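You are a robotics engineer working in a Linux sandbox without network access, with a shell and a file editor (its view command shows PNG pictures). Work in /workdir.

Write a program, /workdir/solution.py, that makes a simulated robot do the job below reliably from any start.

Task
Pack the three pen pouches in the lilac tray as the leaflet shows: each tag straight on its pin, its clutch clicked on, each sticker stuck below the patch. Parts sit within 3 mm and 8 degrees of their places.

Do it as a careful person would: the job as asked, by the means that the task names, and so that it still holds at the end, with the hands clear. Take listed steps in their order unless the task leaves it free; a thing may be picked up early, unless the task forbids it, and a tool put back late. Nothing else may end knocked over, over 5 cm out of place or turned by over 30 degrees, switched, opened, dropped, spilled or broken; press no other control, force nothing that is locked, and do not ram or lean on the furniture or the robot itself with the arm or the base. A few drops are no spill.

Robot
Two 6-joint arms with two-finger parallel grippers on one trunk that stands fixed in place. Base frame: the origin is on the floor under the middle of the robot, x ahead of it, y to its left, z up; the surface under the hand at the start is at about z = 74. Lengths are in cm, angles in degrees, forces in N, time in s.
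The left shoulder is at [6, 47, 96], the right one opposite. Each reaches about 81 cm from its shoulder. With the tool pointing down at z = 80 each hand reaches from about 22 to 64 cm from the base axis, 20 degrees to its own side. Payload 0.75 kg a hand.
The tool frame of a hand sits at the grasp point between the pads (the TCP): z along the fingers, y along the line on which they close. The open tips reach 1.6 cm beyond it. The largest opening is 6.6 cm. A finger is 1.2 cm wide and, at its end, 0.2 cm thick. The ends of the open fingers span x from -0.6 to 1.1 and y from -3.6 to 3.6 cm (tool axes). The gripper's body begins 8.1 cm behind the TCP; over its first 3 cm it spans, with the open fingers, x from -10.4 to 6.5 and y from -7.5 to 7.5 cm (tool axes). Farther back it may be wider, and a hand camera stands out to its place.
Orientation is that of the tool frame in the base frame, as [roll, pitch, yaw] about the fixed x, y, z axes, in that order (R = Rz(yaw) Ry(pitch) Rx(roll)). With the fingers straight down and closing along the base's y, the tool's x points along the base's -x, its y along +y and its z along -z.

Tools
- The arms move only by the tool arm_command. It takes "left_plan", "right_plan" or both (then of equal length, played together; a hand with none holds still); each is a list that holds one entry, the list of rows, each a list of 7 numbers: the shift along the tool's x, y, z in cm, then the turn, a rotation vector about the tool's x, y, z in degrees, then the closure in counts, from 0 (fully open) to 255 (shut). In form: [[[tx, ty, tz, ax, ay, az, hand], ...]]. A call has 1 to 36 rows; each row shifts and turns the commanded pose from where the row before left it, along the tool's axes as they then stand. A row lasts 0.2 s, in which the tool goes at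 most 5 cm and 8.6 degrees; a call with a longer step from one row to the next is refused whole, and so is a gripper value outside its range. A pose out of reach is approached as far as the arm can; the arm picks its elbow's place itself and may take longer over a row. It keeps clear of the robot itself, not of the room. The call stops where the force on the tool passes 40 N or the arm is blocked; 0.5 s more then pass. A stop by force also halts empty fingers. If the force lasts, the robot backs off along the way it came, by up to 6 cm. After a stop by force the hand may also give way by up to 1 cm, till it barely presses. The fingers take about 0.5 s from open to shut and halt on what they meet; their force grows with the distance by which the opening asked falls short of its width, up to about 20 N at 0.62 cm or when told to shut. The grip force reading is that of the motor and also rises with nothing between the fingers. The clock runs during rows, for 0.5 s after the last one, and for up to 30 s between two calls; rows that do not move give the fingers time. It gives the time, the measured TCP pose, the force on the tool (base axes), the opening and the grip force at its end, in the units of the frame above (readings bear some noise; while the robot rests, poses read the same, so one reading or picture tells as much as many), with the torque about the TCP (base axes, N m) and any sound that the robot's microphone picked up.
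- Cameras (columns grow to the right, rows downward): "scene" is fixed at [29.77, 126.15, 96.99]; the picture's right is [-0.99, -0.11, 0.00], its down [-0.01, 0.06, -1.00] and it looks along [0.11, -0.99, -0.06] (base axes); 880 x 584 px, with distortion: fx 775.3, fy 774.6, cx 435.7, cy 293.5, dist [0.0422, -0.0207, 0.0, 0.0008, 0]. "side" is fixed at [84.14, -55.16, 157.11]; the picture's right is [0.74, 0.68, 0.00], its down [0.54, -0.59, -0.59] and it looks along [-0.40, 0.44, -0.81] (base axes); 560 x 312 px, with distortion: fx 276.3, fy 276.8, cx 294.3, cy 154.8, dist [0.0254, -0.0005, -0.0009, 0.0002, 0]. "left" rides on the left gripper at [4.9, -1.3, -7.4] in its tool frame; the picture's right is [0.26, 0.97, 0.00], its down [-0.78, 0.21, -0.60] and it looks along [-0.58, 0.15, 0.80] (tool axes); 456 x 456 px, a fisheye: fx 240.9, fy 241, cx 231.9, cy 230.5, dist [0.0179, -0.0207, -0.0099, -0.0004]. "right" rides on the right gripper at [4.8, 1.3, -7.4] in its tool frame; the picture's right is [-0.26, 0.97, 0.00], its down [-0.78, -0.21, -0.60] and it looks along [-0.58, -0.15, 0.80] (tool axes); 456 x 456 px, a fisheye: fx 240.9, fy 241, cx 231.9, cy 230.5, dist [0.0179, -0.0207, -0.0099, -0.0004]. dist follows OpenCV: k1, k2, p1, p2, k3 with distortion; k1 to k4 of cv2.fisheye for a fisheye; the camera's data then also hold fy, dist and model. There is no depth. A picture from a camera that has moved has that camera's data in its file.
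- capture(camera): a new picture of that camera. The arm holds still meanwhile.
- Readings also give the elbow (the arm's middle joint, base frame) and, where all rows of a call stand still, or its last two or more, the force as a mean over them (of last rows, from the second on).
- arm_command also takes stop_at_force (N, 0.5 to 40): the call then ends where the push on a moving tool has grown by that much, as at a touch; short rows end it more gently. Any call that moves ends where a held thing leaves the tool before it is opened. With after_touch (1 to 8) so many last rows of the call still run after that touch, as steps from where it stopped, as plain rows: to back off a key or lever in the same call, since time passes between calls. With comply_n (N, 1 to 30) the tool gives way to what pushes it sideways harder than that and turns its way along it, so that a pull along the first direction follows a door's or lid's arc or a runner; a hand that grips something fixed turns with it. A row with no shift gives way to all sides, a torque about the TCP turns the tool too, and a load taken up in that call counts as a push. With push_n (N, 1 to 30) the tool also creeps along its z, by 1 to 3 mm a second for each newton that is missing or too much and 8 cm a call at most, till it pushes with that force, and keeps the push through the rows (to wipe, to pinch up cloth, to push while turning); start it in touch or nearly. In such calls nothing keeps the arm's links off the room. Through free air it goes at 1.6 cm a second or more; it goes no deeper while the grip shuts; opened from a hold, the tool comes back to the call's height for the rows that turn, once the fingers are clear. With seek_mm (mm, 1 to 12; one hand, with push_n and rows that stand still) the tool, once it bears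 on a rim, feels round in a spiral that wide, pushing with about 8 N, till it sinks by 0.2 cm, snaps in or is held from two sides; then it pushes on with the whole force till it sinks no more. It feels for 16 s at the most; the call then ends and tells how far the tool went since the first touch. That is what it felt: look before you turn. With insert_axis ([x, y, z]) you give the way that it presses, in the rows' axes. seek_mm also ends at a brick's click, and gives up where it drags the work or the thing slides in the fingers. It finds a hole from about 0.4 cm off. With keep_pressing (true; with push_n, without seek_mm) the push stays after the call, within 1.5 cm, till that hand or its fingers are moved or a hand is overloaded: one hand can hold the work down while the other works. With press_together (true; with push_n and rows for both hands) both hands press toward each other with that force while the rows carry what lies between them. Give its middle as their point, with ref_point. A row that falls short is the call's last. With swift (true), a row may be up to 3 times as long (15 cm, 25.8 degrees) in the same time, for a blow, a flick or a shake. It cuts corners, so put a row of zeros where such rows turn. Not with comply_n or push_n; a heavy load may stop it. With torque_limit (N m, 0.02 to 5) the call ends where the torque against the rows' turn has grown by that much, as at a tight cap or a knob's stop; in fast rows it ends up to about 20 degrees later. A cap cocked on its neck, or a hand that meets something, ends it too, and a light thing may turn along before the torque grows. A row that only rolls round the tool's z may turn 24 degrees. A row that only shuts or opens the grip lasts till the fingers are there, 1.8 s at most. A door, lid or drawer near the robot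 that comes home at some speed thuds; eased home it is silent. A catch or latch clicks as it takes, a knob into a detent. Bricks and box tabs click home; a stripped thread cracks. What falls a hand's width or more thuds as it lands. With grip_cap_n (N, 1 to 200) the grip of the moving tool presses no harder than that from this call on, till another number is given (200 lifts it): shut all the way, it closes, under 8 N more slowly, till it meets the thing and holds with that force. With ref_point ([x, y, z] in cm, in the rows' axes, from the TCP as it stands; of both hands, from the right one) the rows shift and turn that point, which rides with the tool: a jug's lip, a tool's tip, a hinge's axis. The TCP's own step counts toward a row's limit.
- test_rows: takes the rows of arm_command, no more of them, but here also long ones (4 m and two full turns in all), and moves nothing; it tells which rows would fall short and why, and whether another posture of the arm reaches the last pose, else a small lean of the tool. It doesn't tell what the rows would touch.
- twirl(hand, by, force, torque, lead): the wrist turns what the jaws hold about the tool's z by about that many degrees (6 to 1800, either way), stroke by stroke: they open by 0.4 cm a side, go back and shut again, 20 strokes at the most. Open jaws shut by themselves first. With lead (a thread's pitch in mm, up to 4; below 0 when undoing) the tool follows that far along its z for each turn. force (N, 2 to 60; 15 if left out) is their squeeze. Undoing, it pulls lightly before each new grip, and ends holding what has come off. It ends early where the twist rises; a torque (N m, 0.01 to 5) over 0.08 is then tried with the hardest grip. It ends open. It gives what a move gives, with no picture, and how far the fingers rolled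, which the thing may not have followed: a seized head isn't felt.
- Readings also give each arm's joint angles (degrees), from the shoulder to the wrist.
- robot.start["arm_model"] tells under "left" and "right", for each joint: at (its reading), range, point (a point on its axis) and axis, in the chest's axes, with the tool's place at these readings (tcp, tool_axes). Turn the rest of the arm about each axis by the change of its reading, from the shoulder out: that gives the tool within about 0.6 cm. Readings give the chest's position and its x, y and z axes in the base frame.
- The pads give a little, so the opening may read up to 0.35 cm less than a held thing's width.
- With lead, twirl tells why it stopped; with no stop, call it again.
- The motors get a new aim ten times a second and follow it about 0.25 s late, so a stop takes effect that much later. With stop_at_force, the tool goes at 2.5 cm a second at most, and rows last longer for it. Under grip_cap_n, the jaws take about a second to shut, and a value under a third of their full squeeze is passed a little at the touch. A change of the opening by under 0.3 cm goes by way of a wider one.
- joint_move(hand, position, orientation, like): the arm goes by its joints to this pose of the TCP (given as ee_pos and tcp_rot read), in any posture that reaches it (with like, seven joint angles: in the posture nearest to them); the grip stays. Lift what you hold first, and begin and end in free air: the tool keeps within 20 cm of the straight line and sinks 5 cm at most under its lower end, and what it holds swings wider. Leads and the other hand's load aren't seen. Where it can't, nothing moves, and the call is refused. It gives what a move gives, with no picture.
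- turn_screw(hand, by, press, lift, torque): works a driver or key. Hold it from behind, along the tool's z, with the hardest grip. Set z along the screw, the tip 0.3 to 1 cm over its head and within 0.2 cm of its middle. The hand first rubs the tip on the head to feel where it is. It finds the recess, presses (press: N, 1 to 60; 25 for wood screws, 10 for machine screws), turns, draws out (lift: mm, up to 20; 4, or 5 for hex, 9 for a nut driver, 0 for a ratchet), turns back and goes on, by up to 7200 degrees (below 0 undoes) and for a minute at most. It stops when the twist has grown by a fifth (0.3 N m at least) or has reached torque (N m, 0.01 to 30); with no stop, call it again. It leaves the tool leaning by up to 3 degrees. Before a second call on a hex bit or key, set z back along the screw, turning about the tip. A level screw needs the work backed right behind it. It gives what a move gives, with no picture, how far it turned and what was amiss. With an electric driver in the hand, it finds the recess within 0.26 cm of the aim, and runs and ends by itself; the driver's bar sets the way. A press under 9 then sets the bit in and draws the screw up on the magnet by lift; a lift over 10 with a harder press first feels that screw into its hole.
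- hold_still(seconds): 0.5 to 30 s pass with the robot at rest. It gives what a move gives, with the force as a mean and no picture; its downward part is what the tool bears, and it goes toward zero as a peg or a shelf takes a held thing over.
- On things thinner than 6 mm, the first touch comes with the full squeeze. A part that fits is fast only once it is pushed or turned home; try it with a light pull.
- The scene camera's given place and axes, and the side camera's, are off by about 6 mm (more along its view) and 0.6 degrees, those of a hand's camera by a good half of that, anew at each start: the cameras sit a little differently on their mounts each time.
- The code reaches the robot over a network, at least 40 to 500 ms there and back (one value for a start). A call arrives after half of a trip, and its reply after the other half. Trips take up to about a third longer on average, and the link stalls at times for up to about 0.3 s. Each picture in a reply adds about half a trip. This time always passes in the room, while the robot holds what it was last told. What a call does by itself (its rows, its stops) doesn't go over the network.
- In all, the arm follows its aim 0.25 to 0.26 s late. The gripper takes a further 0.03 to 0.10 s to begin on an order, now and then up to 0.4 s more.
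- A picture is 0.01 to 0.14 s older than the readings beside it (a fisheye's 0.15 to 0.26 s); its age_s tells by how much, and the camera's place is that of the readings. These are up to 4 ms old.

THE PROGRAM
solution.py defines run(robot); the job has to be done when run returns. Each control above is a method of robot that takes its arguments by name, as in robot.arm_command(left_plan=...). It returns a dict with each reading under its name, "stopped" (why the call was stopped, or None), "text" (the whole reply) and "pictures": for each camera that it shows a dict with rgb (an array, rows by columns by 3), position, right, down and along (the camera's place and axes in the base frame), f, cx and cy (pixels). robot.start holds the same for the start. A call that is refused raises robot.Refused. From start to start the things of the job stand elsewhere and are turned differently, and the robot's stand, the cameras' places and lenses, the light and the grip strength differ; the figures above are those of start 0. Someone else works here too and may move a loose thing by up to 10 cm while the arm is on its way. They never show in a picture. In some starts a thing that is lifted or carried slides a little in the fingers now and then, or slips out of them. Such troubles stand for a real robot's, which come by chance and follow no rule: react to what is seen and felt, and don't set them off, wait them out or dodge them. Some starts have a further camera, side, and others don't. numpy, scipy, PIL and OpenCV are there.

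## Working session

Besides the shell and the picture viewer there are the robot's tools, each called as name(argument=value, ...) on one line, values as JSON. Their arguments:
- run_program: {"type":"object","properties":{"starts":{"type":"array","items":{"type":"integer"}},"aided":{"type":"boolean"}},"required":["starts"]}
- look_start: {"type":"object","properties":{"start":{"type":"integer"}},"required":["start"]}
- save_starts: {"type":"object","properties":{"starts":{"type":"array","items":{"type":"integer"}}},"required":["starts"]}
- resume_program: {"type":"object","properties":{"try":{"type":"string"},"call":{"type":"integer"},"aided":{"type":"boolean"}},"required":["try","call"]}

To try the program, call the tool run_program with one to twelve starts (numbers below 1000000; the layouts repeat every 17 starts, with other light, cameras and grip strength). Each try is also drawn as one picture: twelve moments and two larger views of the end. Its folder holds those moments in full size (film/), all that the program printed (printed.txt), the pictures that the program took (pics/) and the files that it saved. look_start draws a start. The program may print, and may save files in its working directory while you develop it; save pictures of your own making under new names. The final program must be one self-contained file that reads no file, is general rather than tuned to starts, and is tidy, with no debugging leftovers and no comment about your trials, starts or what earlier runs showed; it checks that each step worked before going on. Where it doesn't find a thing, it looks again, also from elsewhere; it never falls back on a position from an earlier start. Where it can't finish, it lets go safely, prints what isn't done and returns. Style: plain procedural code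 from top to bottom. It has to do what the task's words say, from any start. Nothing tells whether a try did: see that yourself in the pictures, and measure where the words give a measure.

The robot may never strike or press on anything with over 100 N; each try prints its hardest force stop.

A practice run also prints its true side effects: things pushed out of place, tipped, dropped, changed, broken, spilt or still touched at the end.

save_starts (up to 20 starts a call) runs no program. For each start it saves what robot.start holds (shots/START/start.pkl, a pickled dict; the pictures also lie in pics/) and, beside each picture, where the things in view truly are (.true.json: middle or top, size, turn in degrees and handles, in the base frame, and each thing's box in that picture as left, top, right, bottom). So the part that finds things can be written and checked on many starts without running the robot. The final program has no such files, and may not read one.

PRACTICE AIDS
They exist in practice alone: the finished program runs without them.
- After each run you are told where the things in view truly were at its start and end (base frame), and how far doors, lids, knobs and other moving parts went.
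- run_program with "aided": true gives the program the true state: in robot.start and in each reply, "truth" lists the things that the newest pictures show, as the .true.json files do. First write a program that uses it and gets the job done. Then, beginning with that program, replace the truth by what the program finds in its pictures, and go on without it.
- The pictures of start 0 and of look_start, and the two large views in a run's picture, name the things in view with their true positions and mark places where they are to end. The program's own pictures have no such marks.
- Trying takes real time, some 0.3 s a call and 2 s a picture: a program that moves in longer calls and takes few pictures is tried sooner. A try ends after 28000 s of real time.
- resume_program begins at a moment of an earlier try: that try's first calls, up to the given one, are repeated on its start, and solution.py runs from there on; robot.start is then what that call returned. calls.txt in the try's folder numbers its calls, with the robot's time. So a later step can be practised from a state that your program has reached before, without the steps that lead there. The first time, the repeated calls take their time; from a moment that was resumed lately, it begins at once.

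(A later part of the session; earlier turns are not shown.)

```bash
cd /workdir; cat src/80_plan.py src/85_handle.py
```

```text
# ---------------------------------------------------------------- planning

HAND_OVER = 4.0                       # the cost of putting a thing down on its way, to take it anew


def variants(kind, poses):
    """The poses in which a thing would look the same."""
    return poses[..., None, :, :] @ np.array([level(ORIGIN, turn * DEG) for turn in kind.turns])


def holding_costs(job, kind, poses):
    """What it costs to hold a thing in each of these poses, with each grip and each arm."""
    up = np.einsum("...k,gkj->...gj", poses[..., 2, :3], kind.grips[:, :3, :3])
    pitch = np.arctan2(-up[..., 0], -up[..., 2]) / DEG
    usable = np.nonzero((-39 < pitch) & (pitch < 47) & (np.abs(up[..., 1]) < (0.22 if kind is CLUTCH else 0.45)))
    tips = poses[usable[:-1]] @ kind.grips[usable[-1]]
    costs = np.full((*pitch.shape, len(job.arms)), np.inf)
    leaning = ((pitch[usable] - 8) / 40) ** 2 + (up[..., 1][usable] / 0.2) ** 2
    costs[usable] = np.transpose([strain(arm, tips) + leaning for arm in job.arms.values()])
    return costs + kind.grip_costs[:, None] / 2


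def crowding(job, thing, pose, grip, putting):
    """A cost for holding a thing in this pose among the others; endless where the hand doesn't fit."""
    blocks = blocks_of(job, others(job, thing))
    points = apply(pose @ grip, np.vstack([finger_points(gap) for gap in (thing.kind.opening, thing.kind.width[0] + 0.3)]))
    fingers = clearance(blocks, points + (0, 0, 0.55))
    body = body_clearance(job, blocks_of(job, others(job, thing) + [altered(thing, pose=pose)]), pose @ grip)
    if fingers < 0 or body < -0.3 or not putting and clearance(blocks, points) < -0.15:
        return np.inf
    return 2 * max(0, 0.7 - fingers) + max(0, 2.5 - body) / 2 + 40 * max(0, 0.6 - body)


def misgivings(job, tip):
    """For each arm, a cost for a pose like those in which it has failed before."""
    return np.array([sum(3.0 for failed, pose in job.mishaps
                         if failed is arm and apart(pose, tip) < 3 and np.linalg.norm(turn_between(pose, tip)) < 14 * DEG)
                     for arm in job.arms.values()])


def cheapest_way(taking, putting, tolls):
    """The cheapest chain from site 0 of taking to site 0 of putting: its cost, and each leg's sites, grip and arm."""
    to_go = np.r_[0, np.full(len(tolls), np.inf)]
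    for _ in range(4):
        onward = putting + to_go[:, None, None]
        totals = taking + onward.min(axis=0)
        to_go[1:] = totals[1:].min(axis=(1, 2)) + tolls
    legs, site = [], 0
    while np.isfinite(totals[0].min()) and (site or not legs):
        grip, arm = np.unravel_index(np.argmin(totals[site]), totals.shape[1:])
        legs.append((site, np.argmin(onward[:, grip, arm]), grip, arm))
        site = legs[-1][1]
    return totals[0].min(), legs


def plan(job, thing, goal, stages=()):
    """The first move of the cheapest way to take a thing to a goal.

    Each stage is a pose in which the thing may be let go on the way and the pose in which it then lies.
    Only the holds of the best way so far are checked for room, till that way stays the best.
    """
    kind = thing.kind
    sites = np.array([[thing.pose] + [rest for _, rest in stages], [goal] + [end for end, _ in stages]])
    poses = variants(kind, sites)
    costs = holding_costs(job, kind, poses)
    best, checked = costs.min(axis=2), set()
    tolls = np.array([HAND_OVER + (apart(thing.pose, end) + apart(end, goal)) / 50 for end, _ in stages])
    for _ in range(500):
        cost, legs = cheapest_way(*best, tolls)
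        if not legs:
            break
        holds = [(putting, site, np.argmin(costs[putting, site, :, grip, arm]), grip)
                 for *ends, grip, arm in legs for putting, site in enumerate(ends)]
        if checked.issuperset(holds):
            _, site, grip, arm = legs[0]
            return SimpleNamespace(thing=thing, arm=job.arms[HANDS[arm]], grip=kind.grips[grip], cost=cost, direct=site == 0,
                                   start=poses[holds[0][:3]], end=poses[holds[1][:3]],
                                   rest=sites[0, site] if site else poses[holds[1][:3]])
        for hold in set(holds) - checked:
            pose, grip = poses[hold[:3]], kind.grips[hold[3]]
            costs[hold] += crowding(job, thing, pose, grip, hold[0]) + misgivings(job, pose @ grip)
            best[hold[:2]] = costs[hold[:2]].min(axis=0)
            checked.add(hold)
    return None


def free_spots(job, thing, half, yaws, spacing=2.5):
    """Level poses on the bare table or board with room for a rectangle."""
    blocks, spots = blocks_of(job, others(job, thing)), []
    places = lattice(15, 45, spacing).reshape(-1, 3) - (0.7, 0, 0)
    for yaw in yaws:
        points = places[:, None] + lattice(*half, 0.7).reshape(-1, 3) @ about_z(yaw * DEG).T
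        ground = heights(blocks, points)
        free = ((np.ptp(ground, axis=1) < 0.05) & (ground[:, 0] < BOARD + 0.05)
                & (points[..., 0].min(axis=1) > WORK_AREA[0, 0]) & (points[..., 0].max(axis=1) < LEAFLET_FOOT - 2))
        spots += [level((x, y, z), yaw * DEG) for (x, y, _), z in zip(places[free], ground[free, 0])]
    return spots


def is_vacant(job, thing, pose, half, floor):
    return heights(blocks_of(job, others(job, thing)), apply(pose, lattice(*half, 0.7))).max() < floor + 0.3


def pouch_stages(job, pouch):
    """A pouch can wait in a free pocket, either way round, or on a bare spot."""
    pockets = [goal_of(job, POUCH, colour) @ level(ORIGIN, yaw) for colour in POCKETS for yaw in (0, np.pi)]
    poses = ([pocket for pocket in pockets if is_vacant(job, pouch, pocket, (7.7, 2.1), POCKET_FLOOR)]
             + [raised(spot, POUCH_HEIGHT) for spot in free_spots(job, pouch, (9.1, 3.5), range(0, 360, 30))])
    return list(zip(poses, poses))


def tag_stages(job, tag):
    """A tag can wait on a free rail, on a bare spot, or on a packed pouch with two leaves' tips reaching over its sides."""
    spots = [inverse(rail.into) @ level(ORIGIN, yaw) for rail in job.rails for yaw in (0, np.pi)]
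    spots += [pouch.pose @ level((STICKER_AT, 0, 0), (diagonal + turn) * DEG) for pouch in things_of(job, POUCH) if pouch.home
              for diagonal, turn in product(TAG_DIAGONALS, (-12, 0, 12))]
    spots = [spot for spot in spots if is_vacant(job, tag, spot, (2.8, 2.8), spot[2, 3])]
    return [(raised(spot, TAG_THICKNESS),) * 2 for spot in spots + free_spots(job, tag, (4.2, 4.2), range(0, 360, 45), 5)]


def clutch_stages(job, clutch):
    """A clutch can wait on a bare spot.  Let go 20 degrees short of lying or of standing, it falls the rest of the way."""
    stages = [(raised(spot, -FOOT[2]),) * 2 for spot in free_spots(job, clutch, (2.1, 2.1), [0])]
    if tilt_of(clutch.pose) > 45 * DEG:
        lifts = {tilt: -apply(clutch_pose(ORIGIN, tilt * DEG), CLUTCH_HULL)[:, 2].min() for tilt in (0, 20, 90, 110, 180)}
        ways = [((180, 180), 0)] + list(product(((110, 90), (90, 90), (20, 0)), range(0, 360, 45)))
        for spot, (tilts, yaw) in product(free_spots(job, clutch, (2.8, 2.8), [0], 5), ways):
            stages.append([clutch_pose(raised(spot, lifts[tilt])[:3, 3], tilt * DEG, yaw * DEG) for tilt in tilts])
    return stages


def plan_for(job, thing, colour):
    goal = goal_of(job, thing.kind, colour)
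    if thing.kind is POUCH and (thing.colour != colour or not is_vacant(job, thing, goal, (7.7, 2.1), POCKET_FLOOR)):
        return None
    move = plan(job, thing, goal)
    stages = {"pouch": pouch_stages, "tag": tag_stages, "clutch": clutch_stages}.get(thing.kind.name)
    if stages and (move is None or move.cost > HAND_OVER + 2):
        move = plan(job, thing, goal, stages(job, thing))
    return move and altered(move, colour=colour if move.direct else None)


def open_places(job, kind):
    """The colours that are ready for a thing of this kind, those farthest from where such things lie first."""
    needs = {"pouch": [], "tag": [POUCH], "clutch": [POUCH, TAG], "sticker": [POUCH]}[kind.name]
    colours = [colour for colour in POCKETS if not placed(job, kind, colour) and all(placed(job, need, colour) for need in needs)]
    loose = [thing.pose for thing in things_of(job, kind) if not thing.home]
    return sorted(colours, key=lambda colour: -sum(apart(pose, goal_of(job, kind, colour)) for pose in loose))


def next_move(job, kind):
    """The best move for a kind of thing; what lies on the tray or has to be reached across it goes first."""
    loose = [thing for thing in things_of(job, kind) if not thing.home and thing.failures < 5]
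    awkward = [thing for thing in loose if thing.pose[0, 3] > -TRAY_HALF[0] and abs(thing.pose[1, 3]) < TRAY_HALF[1] + 3]
    for things, colour in product((awkward, loose), open_places(job, kind)):
        moves = [move for move in (plan_for(job, thing, colour) for thing in things) if move]
        if moves:
            return min(moves, key=lambda move: move.cost + 2 * move.thing.failures)
    return None


# ---------------------------------------------------------------- picking and placing

PATCH_MARKS = oblong(PATCH_AT, 0, 0, 2.1, 2.1, 0.1)[::6]
# Where the clutch is aimed, try after try, from where the pin seems to be: along and across the camera's view.
PIN_SEARCH = 0.09 * np.array([(0, 0, 0), (-1, 0, 0), (1, 0, 0), (-2, 0, 0), (2, 0, 0), (0, 1, 0), (0, -1, 0),
                              (-1, 1, 0), (1, -1, 0), (-1, -1, 0), (1, 1, 0), (0, 0, 0)])


def holds(arm, kind):
    return kind.width[0] < arm.opening < kind.width[1]


def finger_room(job, thing, tip):
    """How far fingers that hold a thing at this pose stay from all else; below nought they would touch first."""
    return clearance(blocks_of(job, others(job, thing)), apply(tip, finger_points(thing.kind.width[0] + 0.4)))


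def find_again(job, move):
    """Look at a thing from close above its grip; True if it lies as planned."""
    arm, thing, kind = move.arm, move.thing, move.thing.kind
    for lift in (3, 6.5):
        travel(job, arm, viewpoint(job, arm, move.start @ move.grip, apply(thing.pose, kind.hull), lift))
        view = look(arm)
        pose = kind.see(job, view, thing.pose)
        if pose is not None:
            break
    else:
        forget(job, thing, thing.pose[:3, 3])
        note_things(job, view)
        return False
    planned, colour = move.start, thing.colour
    thing.pose, thing.distance = settled(pose), 0
    thing.colour = colour_of(view, pose) if kind is POUCH else None
    note_rail(job, thing)
    move.start = min(variants(kind, thing.pose), key=lambda each: np.linalg.norm(turn_between(planned, each)))
    return (thing.colour == colour and apart(move.start, planned) < 1.5 and abs(move.start - planned)[2, 3] < 0.8
            and np.linalg.norm(turn_between(planned, move.start)) < 14 * DEG)


def reach_down(job, move, tip):
    """Lower the open fingers round a thing; True if they stand at the depth of its grip.

    A thin thing that lies flat is taken with the fingertips resting on the ground beside it.
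    """
    arm, kind, depth = move.arm, move.thing.kind, tip[2, 3]
    if not (travel(job, arm, raised(tip, 2.6)) and home_in(arm, tip[:3, 3] + (0, 0, 1.0), tolerance=0.2 if kind is POUCH else 0.12)):
        return False
    if kind in DISCS and finger_room(altered(job, rails=[]), move.thing, raised(tip, -0.3)) < 0:
        sink_to(arm, depth - 0.4, push=1.5, step=0.22)
    elif kind is STICKER:
        sink_to(arm, depth, step=0.3, within=0.1, still=6)
    else:
        sink_to(arm, depth + 0.05, step=0.5)
    return place_of(arm)[2] < depth + 0.3


def pick(job, move):
    """Take a thing up; the answer is its pose in the fingertips' frame, or None."""
    arm, thing, kind = move.arm, move.thing, move.thing.kind
    if arm.closure != closure_for(kind.opening):
        set_fingers(arm, kind.opening)
    if not find_again(job, move):
        return None
    tip = move.start @ move.grip
    if reach_down(job, move, tip):
        for squeeze in (7, 20) if kind is TAG else (20,):
            set_fingers(arm, 0, squeeze)
    held = frame(apply(inverse(tip_pose(arm)), tip[:3, 3]) * (1, 0, 1)) @ inverse(move.grip)
    if arm.closure == 255 and holds(arm, kind) and rise(arm, 2.5) and holds(arm, kind):
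        job.things = others(job, thing)
        return held
    thing.failures += 1
    job.mishaps.append((arm, tip))
    let_go(arm, kind.opening)
    return None


def let_go(arm, opening):
    arm.load = []
    set_fingers(arm, opening)
    rise(arm, 2.5)


def see_held(job, view, kind, held):
    """A held thing's pose in the fingertips' frame, as the picture shows it; a small tilt is taken for noise."""
    tip = view.pose @ view.tips
    if kind is CLUTCH:
        fit = fit_clutch(view, tip @ held, [0.3, 0.3, 0.08, 0.02, 0.02, 0])
        pose = fit.pose if fit.share > 0.5 else None
    else:
        pose = see_pouch(job, view, tip @ held, [0]) if kind is POUCH else kind.see(job, view, tip @ held)
    if pose is None:
        return held
    seen = inverse(tip) @ pose
    change = inverse(held) @ seen
    if tilt_of(change) > (6 if kind is POUCH else 4) * DEG:
        return seen
    if kind is not POUCH or abs(yaw_of(change)) > 3 * DEG:
        held = held @ level(ORIGIN, yaw_of(change))
    return shifted(held, apply(seen, kind.lead) - apply(held, kind.lead))


def lies_true(job, move, held, goal):
    """Whether a new picture shows the held thing level and right over its goal."""
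    kind, view = move.thing.kind, look(move.arm)
    pose = inverse(goal) @ view.pose @ view.tips @ see_held(job, view, kind, held)
    return np.hypot(*(apply(pose, kind.lead) - kind.lead)[:2]) < 0.2 and tilt_of(pose) < 12 * DEG and abs(yaw_of(pose)) < 6 * DEG


def click_on(arm, foot, seat):
    """Feel a clutch onto the pin's tip and push it home; True once it has clicked."""
    arm.heard = ""
    sink_to(arm, seat[2] + 1.0, foot, push=2.5, step=0.3)
    sink_to(arm, seat[2] + 0.35, foot, push=2.5, step=0.2)
    for _ in range(10 if place_of(arm, foot)[2] < seat[2] + 0.55 else 0):
        if "snap" in arm.heard or arm.force[2] > arm.drag + 9:
            break
        slide(arm, (0, 0, -0.25))
    return "snap" in arm.heard


def lower(job, move, held, goal, attempt):
    """Bring a held thing down onto its goal; True once it is there."""
    arm, thing, kind = move.arm, move.thing, move.thing.kind
    lead, target = apply(held, kind.lead), apply(goal, kind.lead)
    if kind is CLUTCH and move.colour:
        target += about_z(yaw_of(camera_pose(arm)[:, [2]])) @ PIN_SEARCH[attempt]
    if not home_in(arm, target + (0, 0, kind.hover), lead, kind.tolerance if move.colour else 0.12):
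        return False
    if kind is CLUTCH and move.colour:
        return click_on(arm, lead, target)
    rest = target[2] + max(0, -finger_room(job, thing, goal @ inverse(held)))
    sink_to(arm, rest + (0.3 if kind is STICKER else 0), lead, push=3, step=0.4)
    if move.colour and kind is not POUCH and not lies_true(job, move, held, goal):
        return False
    if kind is STICKER:
        sink_to(arm, rest - 0.3, lead, push=4, step=0.2)
    return place_of(arm, lead)[2] < rest + 0.4


def deliver(job, move, held):
    """Carry a held thing to the move's end and set it down; True if it got there."""
    arm, thing, kind, goal = move.arm, move.thing, move.thing.kind, move.end
    pouch = placed(job, POUCH, move.colour) if move.colour and kind is not POUCH else None
    marks = apply(pouch.pose, PATCH_MARKS) if pouch else apply(goal, lattice(3, 3, 3)).reshape(-1, 3)
    tip, unseen = goal @ move.grip, 0
    for attempt in range(len(PIN_SEARCH) if pouch and kind is CLUTCH else 4):
        arm.load = [apply(held, kind.hull)]
        travel(job, arm, viewpoint(job, arm, tip, marks, kind.hover + 1.2 + 2 * unseen))
        if not holds(arm, kind):
            return False
        view = look(arm)
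        held = see_held(job, view, kind, held)
        mask_out(view, apply(view.pose @ view.tips @ held, kind.hull))
        moved = sight_pouch(job, view, pouch) if pouch else sight_tray(job, view) if kind is POUCH and is_over_tray(job, goal) else np.eye(4)
        if moved is None and pouch and unseen:
            moved = sight_tray(job, view)
        if moved is None and unseen < 2:
            unseen += 1
            continue
        goal = goal if moved is None else moved @ goal
        turned = goal @ inverse(held)
        tip = turned if np.isfinite(strain(arm, turned)) and body_clearance(job, blocks_of(job, job.things), turned) > 0.3 else goal @ move.grip
        thing.pose = goal
        if travel(job, arm, raised(tip, kind.hover + 1.7)) and holds(arm, kind) and lower(job, move, held, goal, attempt):
            return True
        if not holds(arm, kind):
            return False
        rise(arm, 2)
    return False


def press_down(job, arm, sticker):
    """Press a sticker's middle with the shut fingertips."""
    set_fingers(arm, 0)
    corner = finger_corners(0)[0, 0] * (1, 0, 1)
    corner = corner[np.argmin((corner @ arm.meant.T)[:, 2])] * (abs(arm.meant[2, 0]) > 0.05)
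    if home_in(arm, sticker.pose[:3, 3] + (0, 0, 0.8), corner, 0.35):
        sink_to(arm, sticker.pose[2, 3] - 0.8, corner, push=5, step=0.35)
    rise(arm, 2.5)
    set_fingers(arm, STICKER.opening)


def carry_out(job, move):
    """Pick a thing up and put it where the move ends, or else back where it lay."""
    arm, thing, kind = move.arm, move.thing, move.thing.kind
    held = pick(job, move)
    if held is None:
        return
    done = deliver(job, move, held)
    if not done and holds(arm, kind):
        thing.failures += 1
        job.mishaps.append((arm, move.end @ move.grip))
        move = altered(move, end=move.start, rest=move.start, colour=None)
        done = deliver(job, move, held)
    if not done and holds(arm, kind):
        sink_to(arm, TABLE, push=3)
    lost_at, arm.heard = place_of(arm), ""
    let_go(arm, kind.release)
    if not done:
        return forget(job, thing, lost_at)
    thing.pose = thing.pose @ inverse(move.end) @ move.rest
    job.things.append(thing)
    if move.colour and kind is CLUTCH:
        thing.home = None if "pop" in arm.heard else move.colour
    elif move.colour:
        if kind is STICKER:
            press_down(job, arm, thing)
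        check(job, thing, move.colour, arm)
    thing.failures += bool(move.colour and not thing.home)


# ---------------------------------------------------------------- checking

def is_in_place(thing, miss):
    """Whether a thing that lies like this from its goal may stay; a tag on its pin can be turned straight later."""
    kind = thing.kind
    shift = apply(miss, kind.lead) - kind.lead
    reach = 0.29 if kind is POUCH or thing.failures > 1 else 0.22
    return (tilt_of(miss) < 8 * DEG and abs(yaw_of(miss)) < (16 if kind is TAG else 6.5) * DEG
            and np.hypot(*shift[:2]) < reach and abs(shift[2]) < 0.4)


def check(job, thing, colour, arm=None):
    """Look whether a thing is in its place, from near where an arm stands and then from elsewhere."""
    kind, pouch = thing.kind, placed(job, POUCH, colour)
    clutch = placed(job, CLUTCH, colour) if kind is TAG else None
    marks = np.vstack([apply(thing.pose, kind.hull), apply((pouch or thing).pose, PATCH_MARKS)])
    for swing in (None, 0, 30, -30)[arm is None:]:
        if swing is None:
            travel(job, arm, viewpoint(job, arm, frame(place_of(arm), arm.meant), marks, 0.5))
        view = look(arm) if swing is None else look_at(job, marks.mean(axis=0), 5, swing)
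        base = sight_tray(job, view) if kind is POUCH else sight_pouch(job, view, pouch)
        if clutch:
            mask_out(view, apply(clutch.pose, CLUTCH_HULL))
        pose = kind.see(job, view, thing.pose)
        if pose is not None and (base is not None or kind is POUCH):
            break
    if pose is not None:
        thing.pose = settled(pose)
        thing.home = colour if clutch or is_in_place(thing, inverse(goal_of(job, kind, colour)) @ pose) else None
    elif not clutch:
        forget(job, thing, thing.pose[:3, 3])


def is_askew(job, tag):
    return bool(tag.home) and abs(yaw_of(inverse(goal_of(job, TAG, tag.home)) @ tag.pose)) > 5.5 * DEG


def straighten(job, tag):
    """Pinch a pouch at its tag's rear leaves: the tag is barely narrower than the pouch, so this turns it straight."""
    pouch = placed(job, POUCH, tag.home)
    costs = holding_costs(job, PINCH, pouch.pose[None])[0]
    grip, hand = np.unravel_index(np.argmin(costs), costs.shape)
    arm, grip = job.arms[HANDS[hand]], PINCH.grips[grip]
    set_fingers(arm, FULL_OPENING)
    travel(job, arm, viewpoint(job, arm, pouch.pose @ grip, apply(pouch.pose, PATCH_MARKS), 3))
    if sight_pouch(job, look(arm), pouch) is not None:
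        tip = pouch.pose @ grip
        if (travel(job, arm, raised(tip, 2.8)) and home_in(arm, tip[:3, 3] + (0, 0, 1.2), tolerance=0.1)
                and sink_to(arm, tip[2, 3], push=3, step=0.4)):
            set_fingers(arm, 0, 7)
        let_go(arm, FULL_OPENING)
    check(job, tag, tag.home, arm)


def review(job, kinds):
    """Look once more at the placed things of these kinds, and turn tags straight that have swivelled."""
    for kind, colour in product(kinds, POCKETS):
        if placed(job, kind, colour):
            check(job, placed(job, kind, colour), colour)
    for tag in things_of(job, TAG) * 3:
        if is_askew(job, tag):
            straighten(job, tag)


def do_step(job, kind):
    """Put all things of one kind in their places; where no move is found, look at everything afresh."""
    stuck = 0
    for _ in range(40):
        if not open_places(job, kind) or stuck > 3:
            break
        if not all_known(job, kind):
            search(job, [kind])
        elif stuck:
            job.things = [thing for thing in job.things if thing.home]
            search(job, KINDS)
        move = next_move(job, kind)
        stuck = 0 if move else stuck + 1
        if move:
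            carry_out(job, move)


def pack(job):
    """Follow the leaflet: pouches, tags, clutches, stickers."""
    if not (find_tray(job) and all(calibrate(job, arm) for arm in job.arms.values())):
        return print("The tray wasn't made out.")
    job.hint = np.array([0, 25, 0])
    search(job, KINDS)
    for kind, reviewed in ((POUCH, []), (TAG, []), (CLUTCH, [TAG]), (STICKER, [TAG, STICKER])):
        do_step(job, kind)
        review(job, reviewed)
    if open_places(job, STICKER):
        do_step(job, STICKER)


def withdraw(job):
    """Set down what is still held, and take the hand well clear."""
    arm = job.working
    if arm and arm.load:
        sink_to(arm, TABLE, push=3)
        let_go(arm, FULL_OPENING)
    if arm:
        park(job, arm)


def run(robot):
    job = new_job(robot)
    try:
        pack(job)
    except robot.Refused as refusal:
        print("The robot refused a move:", refusal)
    withdraw(job)
    for kind, colour in product(KINDS, POCKETS):
        if not placed(job, kind, colour):
            print(f"Not done: the {colour} pouch" + ("" if kind is POUCH else f"'s {kind.name}") + " isn't in its place.")
    for tag in things_of(job, TAG):
        if is_askew(job, tag):
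            print(f"Not done: the {tag.home} pouch's tag isn't quite straight.")
```

```bash
cd /workdir; cat src/00_head.py src/10_frames.py src/20_arm.py src/30_motion.py
```

```text
"""Pack three pen pouches in the tray, then give each its tag, its clutch and its sticker.

Lengths are in cm and angles in radians.  The world frame is the tray's frame as first seen:
its origin is the middle of the tray's top, x points away from the robot and z up.  Each arm's
true pose is learnt from its hand camera's views of the tray, and every grasp and placement is
aimed from close pictures and checked afterwards.
"""
from itertools import product
from types import SimpleNamespace

import cv2
import numpy as np
from scipy.optimize import least_squares
from scipy.spatial.transform import Rotation

DEG = np.pi / 180
HANDS = ("right", "left")
ORIGIN = np.zeros(3)


# ---------------------------------------------------------------- frames

def frame(position=(0, 0, 0), rotation=None):
    pose = np.eye(4)
    pose[:3, 3] = position
    if rotation is not None:
        pose[:3, :3] = rotation
    return pose


def about_x(angle):
    c, s = np.cos(angle), np.sin(angle)
    return np.array([[1, 0, 0], [0, c, -s], [0, s, c]])


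def about_y(angle):
    c, s = np.cos(angle), np.sin(angle)
    return np.array([[c, 0, s], [0, 1, 0], [-s, 0, c]])


def about_z(angle):
    c, s = np.cos(angle), np.sin(angle)
    return np.array([[c, -s, 0], [s, c, 0], [0, 0, 1]])


def twist(six):
    """The pose for a shift and a rotation vector."""
    return frame(six[:3], cv2.Rodrigues(np.array(six[3:6], float))[0])


def turn_between(a, b):
    """The rotation vector, in world axes, that takes pose a to pose b."""
    return Rotation.from_matrix(b[:3, :3] @ a[:3, :3].T).as_rotvec()


def inverse(pose):
    return frame(-pose[:3, :3].T @ pose[:3, 3], pose[:3, :3].T)


def apply(pose, points):
    return np.asarray(points, float) @ pose[:3, :3].T + pose[:3, 3]


def shifted(pose, shift):
    return frame(pose[:3, 3] + shift, pose[:3, :3])


def raised(pose, height):
    return shifted(pose, (0, 0, height))


def level(position, yaw=0.0):
    return frame(position, about_z(yaw))


def yaw_of(pose):
    return np.arctan2(pose[1, 0], pose[0, 0])


def tilt_of(pose):
    return np.arccos(np.clip(pose[2, 2], -1, 1))


def wrapped(angle):
    return (angle + np.pi) % (2 * np.pi) - np.pi


def pointing(position, yaw=0.0, pitch=0.0):
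    """A tool pose with the fingers down, leaning by pitch toward the heading yaw."""
    return frame(position, about_z(yaw) @ about_y(np.pi - pitch))


def backed(pose, distance):
    """A tool pose drawn back along its fingers."""
    return pose @ frame((0, 0, -distance))


def six_of(pose):
    return np.r_[pose[:3, 3], cv2.Rodrigues(pose[:3, :3])[0].ravel()]


def apart(a, b):
    """How far two poses lie from each other, seen from above."""
    return np.hypot(*(a[:2, 3] - b[:2, 3]))


# ---------------------------------------------------------------- arm model

JOINTS = [0, 1, 3, 4, 5, 6]
FINGERTIP = (0.35, 0, 1.6)            # the point between the ends of the fingers, from the TCP
# Spread of an arm's unknowns: joint zeros; sag of shoulder, elbow and wrist; camera mount; base.
ERROR_SPREAD = np.r_[np.array([1.5, 1.0, 1.0, 4.0, 4.0, 2.0, 0.4, 0.3, 0.2]) * DEG,
                     0.5, 0.5, 0.8, [0.6 * DEG] * 3, [2.5] * 3, [0.4 * DEG, 0.4 * DEG, 2 * DEG]]
MOUNT, BASE = slice(9, 15), slice(15, 21)
# How far a joint's command leads the joint when it moves down and when it moves up.
SLACK = np.array([[-0.28, -1.55, -0.3, -0.1, -0.3, -0.2], [0.28, 0.15, 0.45, 0.1, -0.1, 0.2]]) * DEG
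SLACK_DOUBT = np.array([0.3, 1.5, 1.0, 0.4, 0.4, 0.4]) * DEG
TIGHTEST = np.array([180, 180, 151, 180, 180, 180]) * DEG   # bent any more, the elbow brings the hand against its own arm
TRAY_GUESS = np.array([46, -12, 76.5])                    # where, in the base frame, the search for the tray begins


def new_arm(robot, hand):
    start = robot.start
    model = start["arm_model"][hand]
    points = np.array(model["point"])[JOINTS]
    at = np.array(model["at"])[JOINTS] * DEG
    upper = points[2] - points[1]
    arm = SimpleNamespace(
        robot=robot, hand=hand, side=np.sign(model["axis"][0][2]),
        shoulder=points[1] + start["chest position"], upper=np.linalg.norm(upper),
        bend=np.arctan2(np.hypot(*upper[:2]), upper[2]) - at[1],
        fore=np.linalg.norm(points[4] - points[2]), wrist=np.linalg.norm(model["tcp"] - points[4]),
        limits=np.array(model["range"])[JOINTS].T * DEG, slack=SLACK.copy(), closure=0, drag=4.0, load=[], heard="",
        errors=np.zeros(len(ERROR_SPREAD)), base=frame(-TRAY_GUESS), sightings=[], fingers_seen=False)
    take_readings(arm, start)
    arm.aim = arm.q.copy()
    arm.mount = inverse(forward(arm, arm.q)) @ stated_camera(start["pictures"][hand])
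    arm.tips = inverse(arm.mount) @ frame(FINGERTIP)
    arm.meant = tip_pose(arm)[:3, :3]
    arm.view = view_of(arm, start["pictures"][hand])
    return arm


def forward(arm, q):
    """The TCP's pose in the base frame for the joint angles q."""
    swing = about_z(arm.side * q[0])
    a, b = q[1] + arm.bend, q[1] + q[2]
    wrist = arm.shoulder + swing @ (arm.upper * np.sin(a) + arm.fore * np.sin(b), 0,
                                    arm.upper * np.cos(a) + arm.fore * np.cos(b))
    axes = swing @ about_y(b) @ about_z(arm.side * q[3]) @ about_y(q[4]) @ about_z(arm.side * q[5])
    return frame(wrist + arm.wrist * axes[:, 2], axes)


def backward(arm, pose):
    """The joint angles for TCP poses in the base frame, or for the nearest ones within reach."""
    x, y, z = np.moveaxis(pose[..., :3, 3] - arm.wrist * pose[..., :3, 2] - arm.shoulder, -1, 0)
    span = np.clip(np.sqrt(x * x + y * y + z * z), 5, arm.upper + arm.fore - 0.01)
    swing, lean = np.arctan2(y, x), np.arctan2(np.hypot(x, y), z)
    upper = lean - np.arccos((arm.upper ** 2 + span ** 2 - arm.fore ** 2) / (2 * arm.upper * span)) - arm.bend
    fore = lean + np.arccos((arm.fore ** 2 + span ** 2 - arm.upper ** 2) / (2 * arm.fore * span))
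    east, north, up = np.moveaxis(pose[..., :3, :3], (-2, -1), (0, 1))
    ahead, aside = np.cos(swing) * east + np.sin(swing) * north, np.cos(swing) * north - np.sin(swing) * east
    across, along = np.cos(fore) * ahead - np.sin(fore) * up, np.sin(fore) * ahead + np.cos(fore) * up
    return np.stack([arm.side * swing, upper, fore - upper, arm.side * np.arctan2(aside[2], across[2]),
                     np.arccos(np.clip(along[2], -1, 1)), arm.side * np.arctan2(along[1], -along[0])], axis=-1)


def jacobian(arm, q):
    pose = forward(arm, q)
    columns = []
    for step in np.eye(6) * 1e-5:
        near = forward(arm, q + step)
        spin = near[:3, :3] @ pose[:3, :3].T
        columns.append(np.r_[near[:3, 3] - pose[:3, 3], spin[2, 1], spin[0, 2], spin[1, 0]] / 1e-5)
    return np.array(columns).T


def sharpened(arm, q, read, turn_error):
    """Blend rounded joint angles with a finer reading of the TCP's pose."""
    pose = forward(arm, q)
    weight = np.repeat([1 / 0.012, 1 / turn_error], 3)
    slope = jacobian(arm, q) * weight[:, None]
    miss = np.r_[read[:3, 3] - pose[:3, 3], turn_between(pose, read)] * weight
    return q + np.linalg.solve(slope.T @ slope + np.eye(6) / 0.001 ** 2, slope.T @ miss)


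def take_readings(arm, reply):
    axes = Rotation.from_euler("xyz", reply[arm.hand + "_tcp_rot"], degrees=True).as_matrix()
    arm.q = sharpened(arm, np.array(reply[arm.hand + "_joint angles"])[JOINTS] * DEG,
                      frame(reply[arm.hand + "_ee_pos"], axes), 0.001)
    arm.opening = reply[arm.hand + "_opening"]
    arm.force = np.array(reply.get(arm.hand + "_mean force", reply[arm.hand + "_wrist_force"]))
    arm.heard += str(reply.get("heard") or "")
    arm.reply = reply


def joint_errors(arm, q, errors):
    """What has to be added to the read joint angles to get the true ones."""
    upper, fore, roll, nod = q[..., 1] + arm.bend, q[..., 1] + q[..., 2], arm.side * q[..., 3], q[..., 4]
    sag = errors[8] + 0.25 * DEG
    return errors[:6] + np.stack([0 * nod, errors[6] * (np.sin(upper) + 0.6 * np.sin(fore) - 1.3), errors[7] * (np.sin(fore) - 1),
                                  -sag * arm.side * np.sin(fore) * np.sin(roll) * np.sin(nod),
                                  sag * (np.cos(fore) * np.sin(nod) + np.sin(fore) * np.cos(roll) * np.cos(nod)), 0 * nod], axis=-1)


def camera_pose(arm, q=None, errors=None):
    """The hand camera's true pose in the world."""
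    q = arm.q if q is None else q
    errors = arm.errors if errors is None else errors
    return (twist(errors[BASE]) @ arm.base @ forward(arm, q + joint_errors(arm, q, errors))
            @ arm.mount @ twist(errors[MOUNT]))


def tip_pose(arm, q=None):
    """The true pose, in the world, of the point between the fingertips."""
    return camera_pose(arm, q) @ arm.tips


def joints_for(arm, tip):
    """The joint readings at which the fingertips are at this world pose."""
    q = backward(arm, inverse(twist(arm.errors[BASE]) @ arm.base) @ tip
                 @ inverse(arm.mount @ twist(arm.errors[MOUNT]) @ arm.tips))
    return q - joint_errors(arm, q - arm.errors[:6], arm.errors)


def strain(arm, tip):
    """A cost for reaching poses: it grows toward a stretched elbow and the joints' stops, and is endless beyond."""
    q = joints_for(arm, tip)
    room = 2.5 * np.minimum(q - arm.limits[0], np.minimum(arm.limits[1], TIGHTEST) - q).min(axis=-1)
    ease = np.minimum(room, np.minimum(q[..., 2] - arm.bend - 14 * DEG, 2 * q[..., 4] - 20 * DEG)) / DEG
    twisted = (q[..., 3] / (90 * DEG)) ** 2 + (q[..., 5] / (140 * DEG)) ** 2
    return np.where(ease < 5, np.inf, (np.maximum(0, 26 - ease) / 12) ** 2 + twisted)


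def heading(arm, place):
    """The direction from the arm's shoulder to a place."""
    x, y, _ = place - apply(arm.base, arm.shoulder)
    return np.arctan2(y, x)


# ---------------------------------------------------------------- motion

def play(arm, aims, closure=None, still=2, **options):
    """Lead the arm through joint commands, one row each, and read where it has come to rest."""
    closures = np.broadcast_to(arm.closure if closure is None else closure, len(aims) + still)
    rows, pose = [], forward(arm, arm.aim)
    for aim in aims:
        following = forward(arm, aim)
        step = inverse(pose) @ following
        rows.append([*step[:3, 3], *Rotation.from_matrix(step[:3, :3]).as_rotvec(degrees=True)])
        pose = following
    rows = np.column_stack([rows + [[0] * 6] * still, closures]).astype(float).tolist()
    for first in range(0, len(rows), 36):
        reply = arm.robot.arm_command(**{arm.hand + "_plan": [rows[first:first + 36]]}, **options)
        take_readings(arm, reply)
        if reply["stopped"]:
            break
    arm.closure = closures[-1]
    if reply["stopped"]:
        arm.aim = arm.q.copy()
    elif len(aims):
        arm.aim = np.array(aims[-1])
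    return not reply["stopped"]


def in_rows(arm, corners, step):
    """Cut a path through joint space into rows no longer than step, with a soft start and stop."""
    path = np.vstack([corners[:1]] + [np.linspace(a, b, 7)[1:] for a, b in zip(corners[:-1], corners[1:])])
    poses = [forward(arm, q) for q in path]
    needs = [max(np.linalg.norm(b[:3, 3] - a[:3, 3]) / step, np.linalg.norm(turn_between(a, b)) / (7 * DEG),
                 np.abs(change[:3]).max() / (1.5 * step * DEG), np.abs(change).max() / (9 * DEG)) + 1e-6
             for a, b, change in zip(poses[:-1], poses[1:], np.diff(path, axis=0))]
    marks = np.r_[0, np.cumsum(needs)]
    count = int(marks[-1]) + 4
    speeds = np.minimum(1, (np.minimum(np.arange(count), np.arange(count)[::-1]) + 0.5) / 3)
    reached = np.cumsum(speeds) / speeds.sum() * marks[-1]
    return list(np.stack([np.interp(reached, marks, column) for column in path.T], axis=1))


def learn_slack(arm, before):
    """A joint that has just moved shows where that edge of its slack lies.

    A lead far outside the usual slack means that the robot's command isn't where it was taken to be.
    """
    lead = np.clip(arm.aim - arm.q, SLACK[0] - SLACK_DOUBT, SLACK[1] + SLACK_DOUBT)
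    moved, width = arm.q - before, SLACK[1] - SLACK[0]
    low = np.clip(arm.slack[0], lead - width, lead)
    low = np.where(moved > 0.1 * DEG, lead - width, np.where(moved < -0.1 * DEG, lead, low))
    arm.aim, arm.slack = arm.q + lead, np.array([low, low + width])


def follow(arm, path, step=3.0):
    """Move through joint positions, with each joint's slack taken up."""
    corners, before, q = [arm.aim], arm.q, arm.q
    for following in path:
        before, q = q, following
        corners.append(q + np.where(q > before, arm.slack[1], arm.slack[0]))
    arrived = play(arm, in_rows(arm, corners, step))
    if arrived:
        learn_slack(arm, np.where((arm.q - before) * (q - before) > 0, before, arm.q))
    return arrived


def go(arm, *tips, step=3.0):
    arm.meant = tips[-1][:3, :3]
    return follow(arm, [joints_for(arm, tip) for tip in tips], step)


def rise(arm, height):
    """Lift the fingertips straight up; the joints' slack is taken up first."""
    tip = frame(tip_pose(arm)[:3, 3], arm.meant)
    return go(arm, raised(tip, 0.05), *(raised(tip, height * k / 3) for k in (1, 2, 3)), step=1.0)


def slide(arm, *shifts, still=2):
    """Shift the commanded pose without turning it; small turns would jolt the wrist."""
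    pose, aims = forward(arm, arm.aim), []
    for shift in shifts:
        count = max(1, round(np.linalg.norm(shift) / 0.4))
        aims += [backward(arm, shifted(pose, np.multiply(shift, (k + 1) / count))) for k in range(count)]
        pose = shifted(pose, shift)
    return play(arm, aims, still=still)


def place_of(arm, point=ORIGIN):
    """Where a point that rides with the fingertips is."""
    return apply(tip_pose(arm), point)


def sink_to(arm, height, point=ORIGIN, push=4.0, step=0.6, within=0.12, still=2):
    """Lower a point that rides with the fingertips to a height; False if it meets something or stalls first."""
    lefts = [np.inf] * 10
    for _ in range(40):
        lefts.append(place_of(arm, point)[2] - height)
        if lefts[-1] < within:
            return True
        before = arm.q
        if (lefts[-11] - lefts[-1] < 0.25 or not slide(arm, (0, 0, -np.clip(0.85 * lefts[-1], 0.2, step)), still=still)
                or arm.force[2] > arm.drag + push):
            break
        if arm.force[2] < arm.drag + 0.7:
            learn_slack(arm, before)
    return False


def home_in(arm, goal, point=ORIGIN, tolerance=0.15, tries=7):
    """Bring a point that rides with the fingertips onto a goal in free air, from above.

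    The joints stick, so a small miss can't be corrected in place: the hand draws back and comes in
    again the same way, with its command shifted by what was missed.  On the way down it feels how
    much of the force reading is the joints' own drag.
    """
    aside = about_z(heading(arm, goal))[:, 1]
    for attempt in range(tries):
        shift = (goal - place_of(arm, point)) * (1 if attempt < 2 else 0.6) + (0, 0, 0.15)
        if not slide(arm, (0, 0, shift[2] + 2), shift * (1, 1, 0) + 0.9 * aside, -0.9 * aside - (0, 0, 0.8), (0, 0, -1.2)):
            return False
        arm.drag = np.clip(arm.force[2], arm.drag if attempt else 2, 5)
        if not sink_to(arm, goal[2], point, within=0.3):
            return False
        miss = goal - place_of(arm, point)
        if np.hypot(*miss[:2]) < tolerance + 0.012 * attempt and miss[2] < 0.25:
            break
    return np.hypot(*miss[:2]) < tolerance + 0.15


def closure_for(opening):
    return np.clip(np.round(255 * (1 - opening / FULL_OPENING)), 0, 255)


def set_fingers(arm, opening, squeeze=20):
    return play(arm, [], closure_for(opening), still=6, grip_cap_n=squeeze)
```

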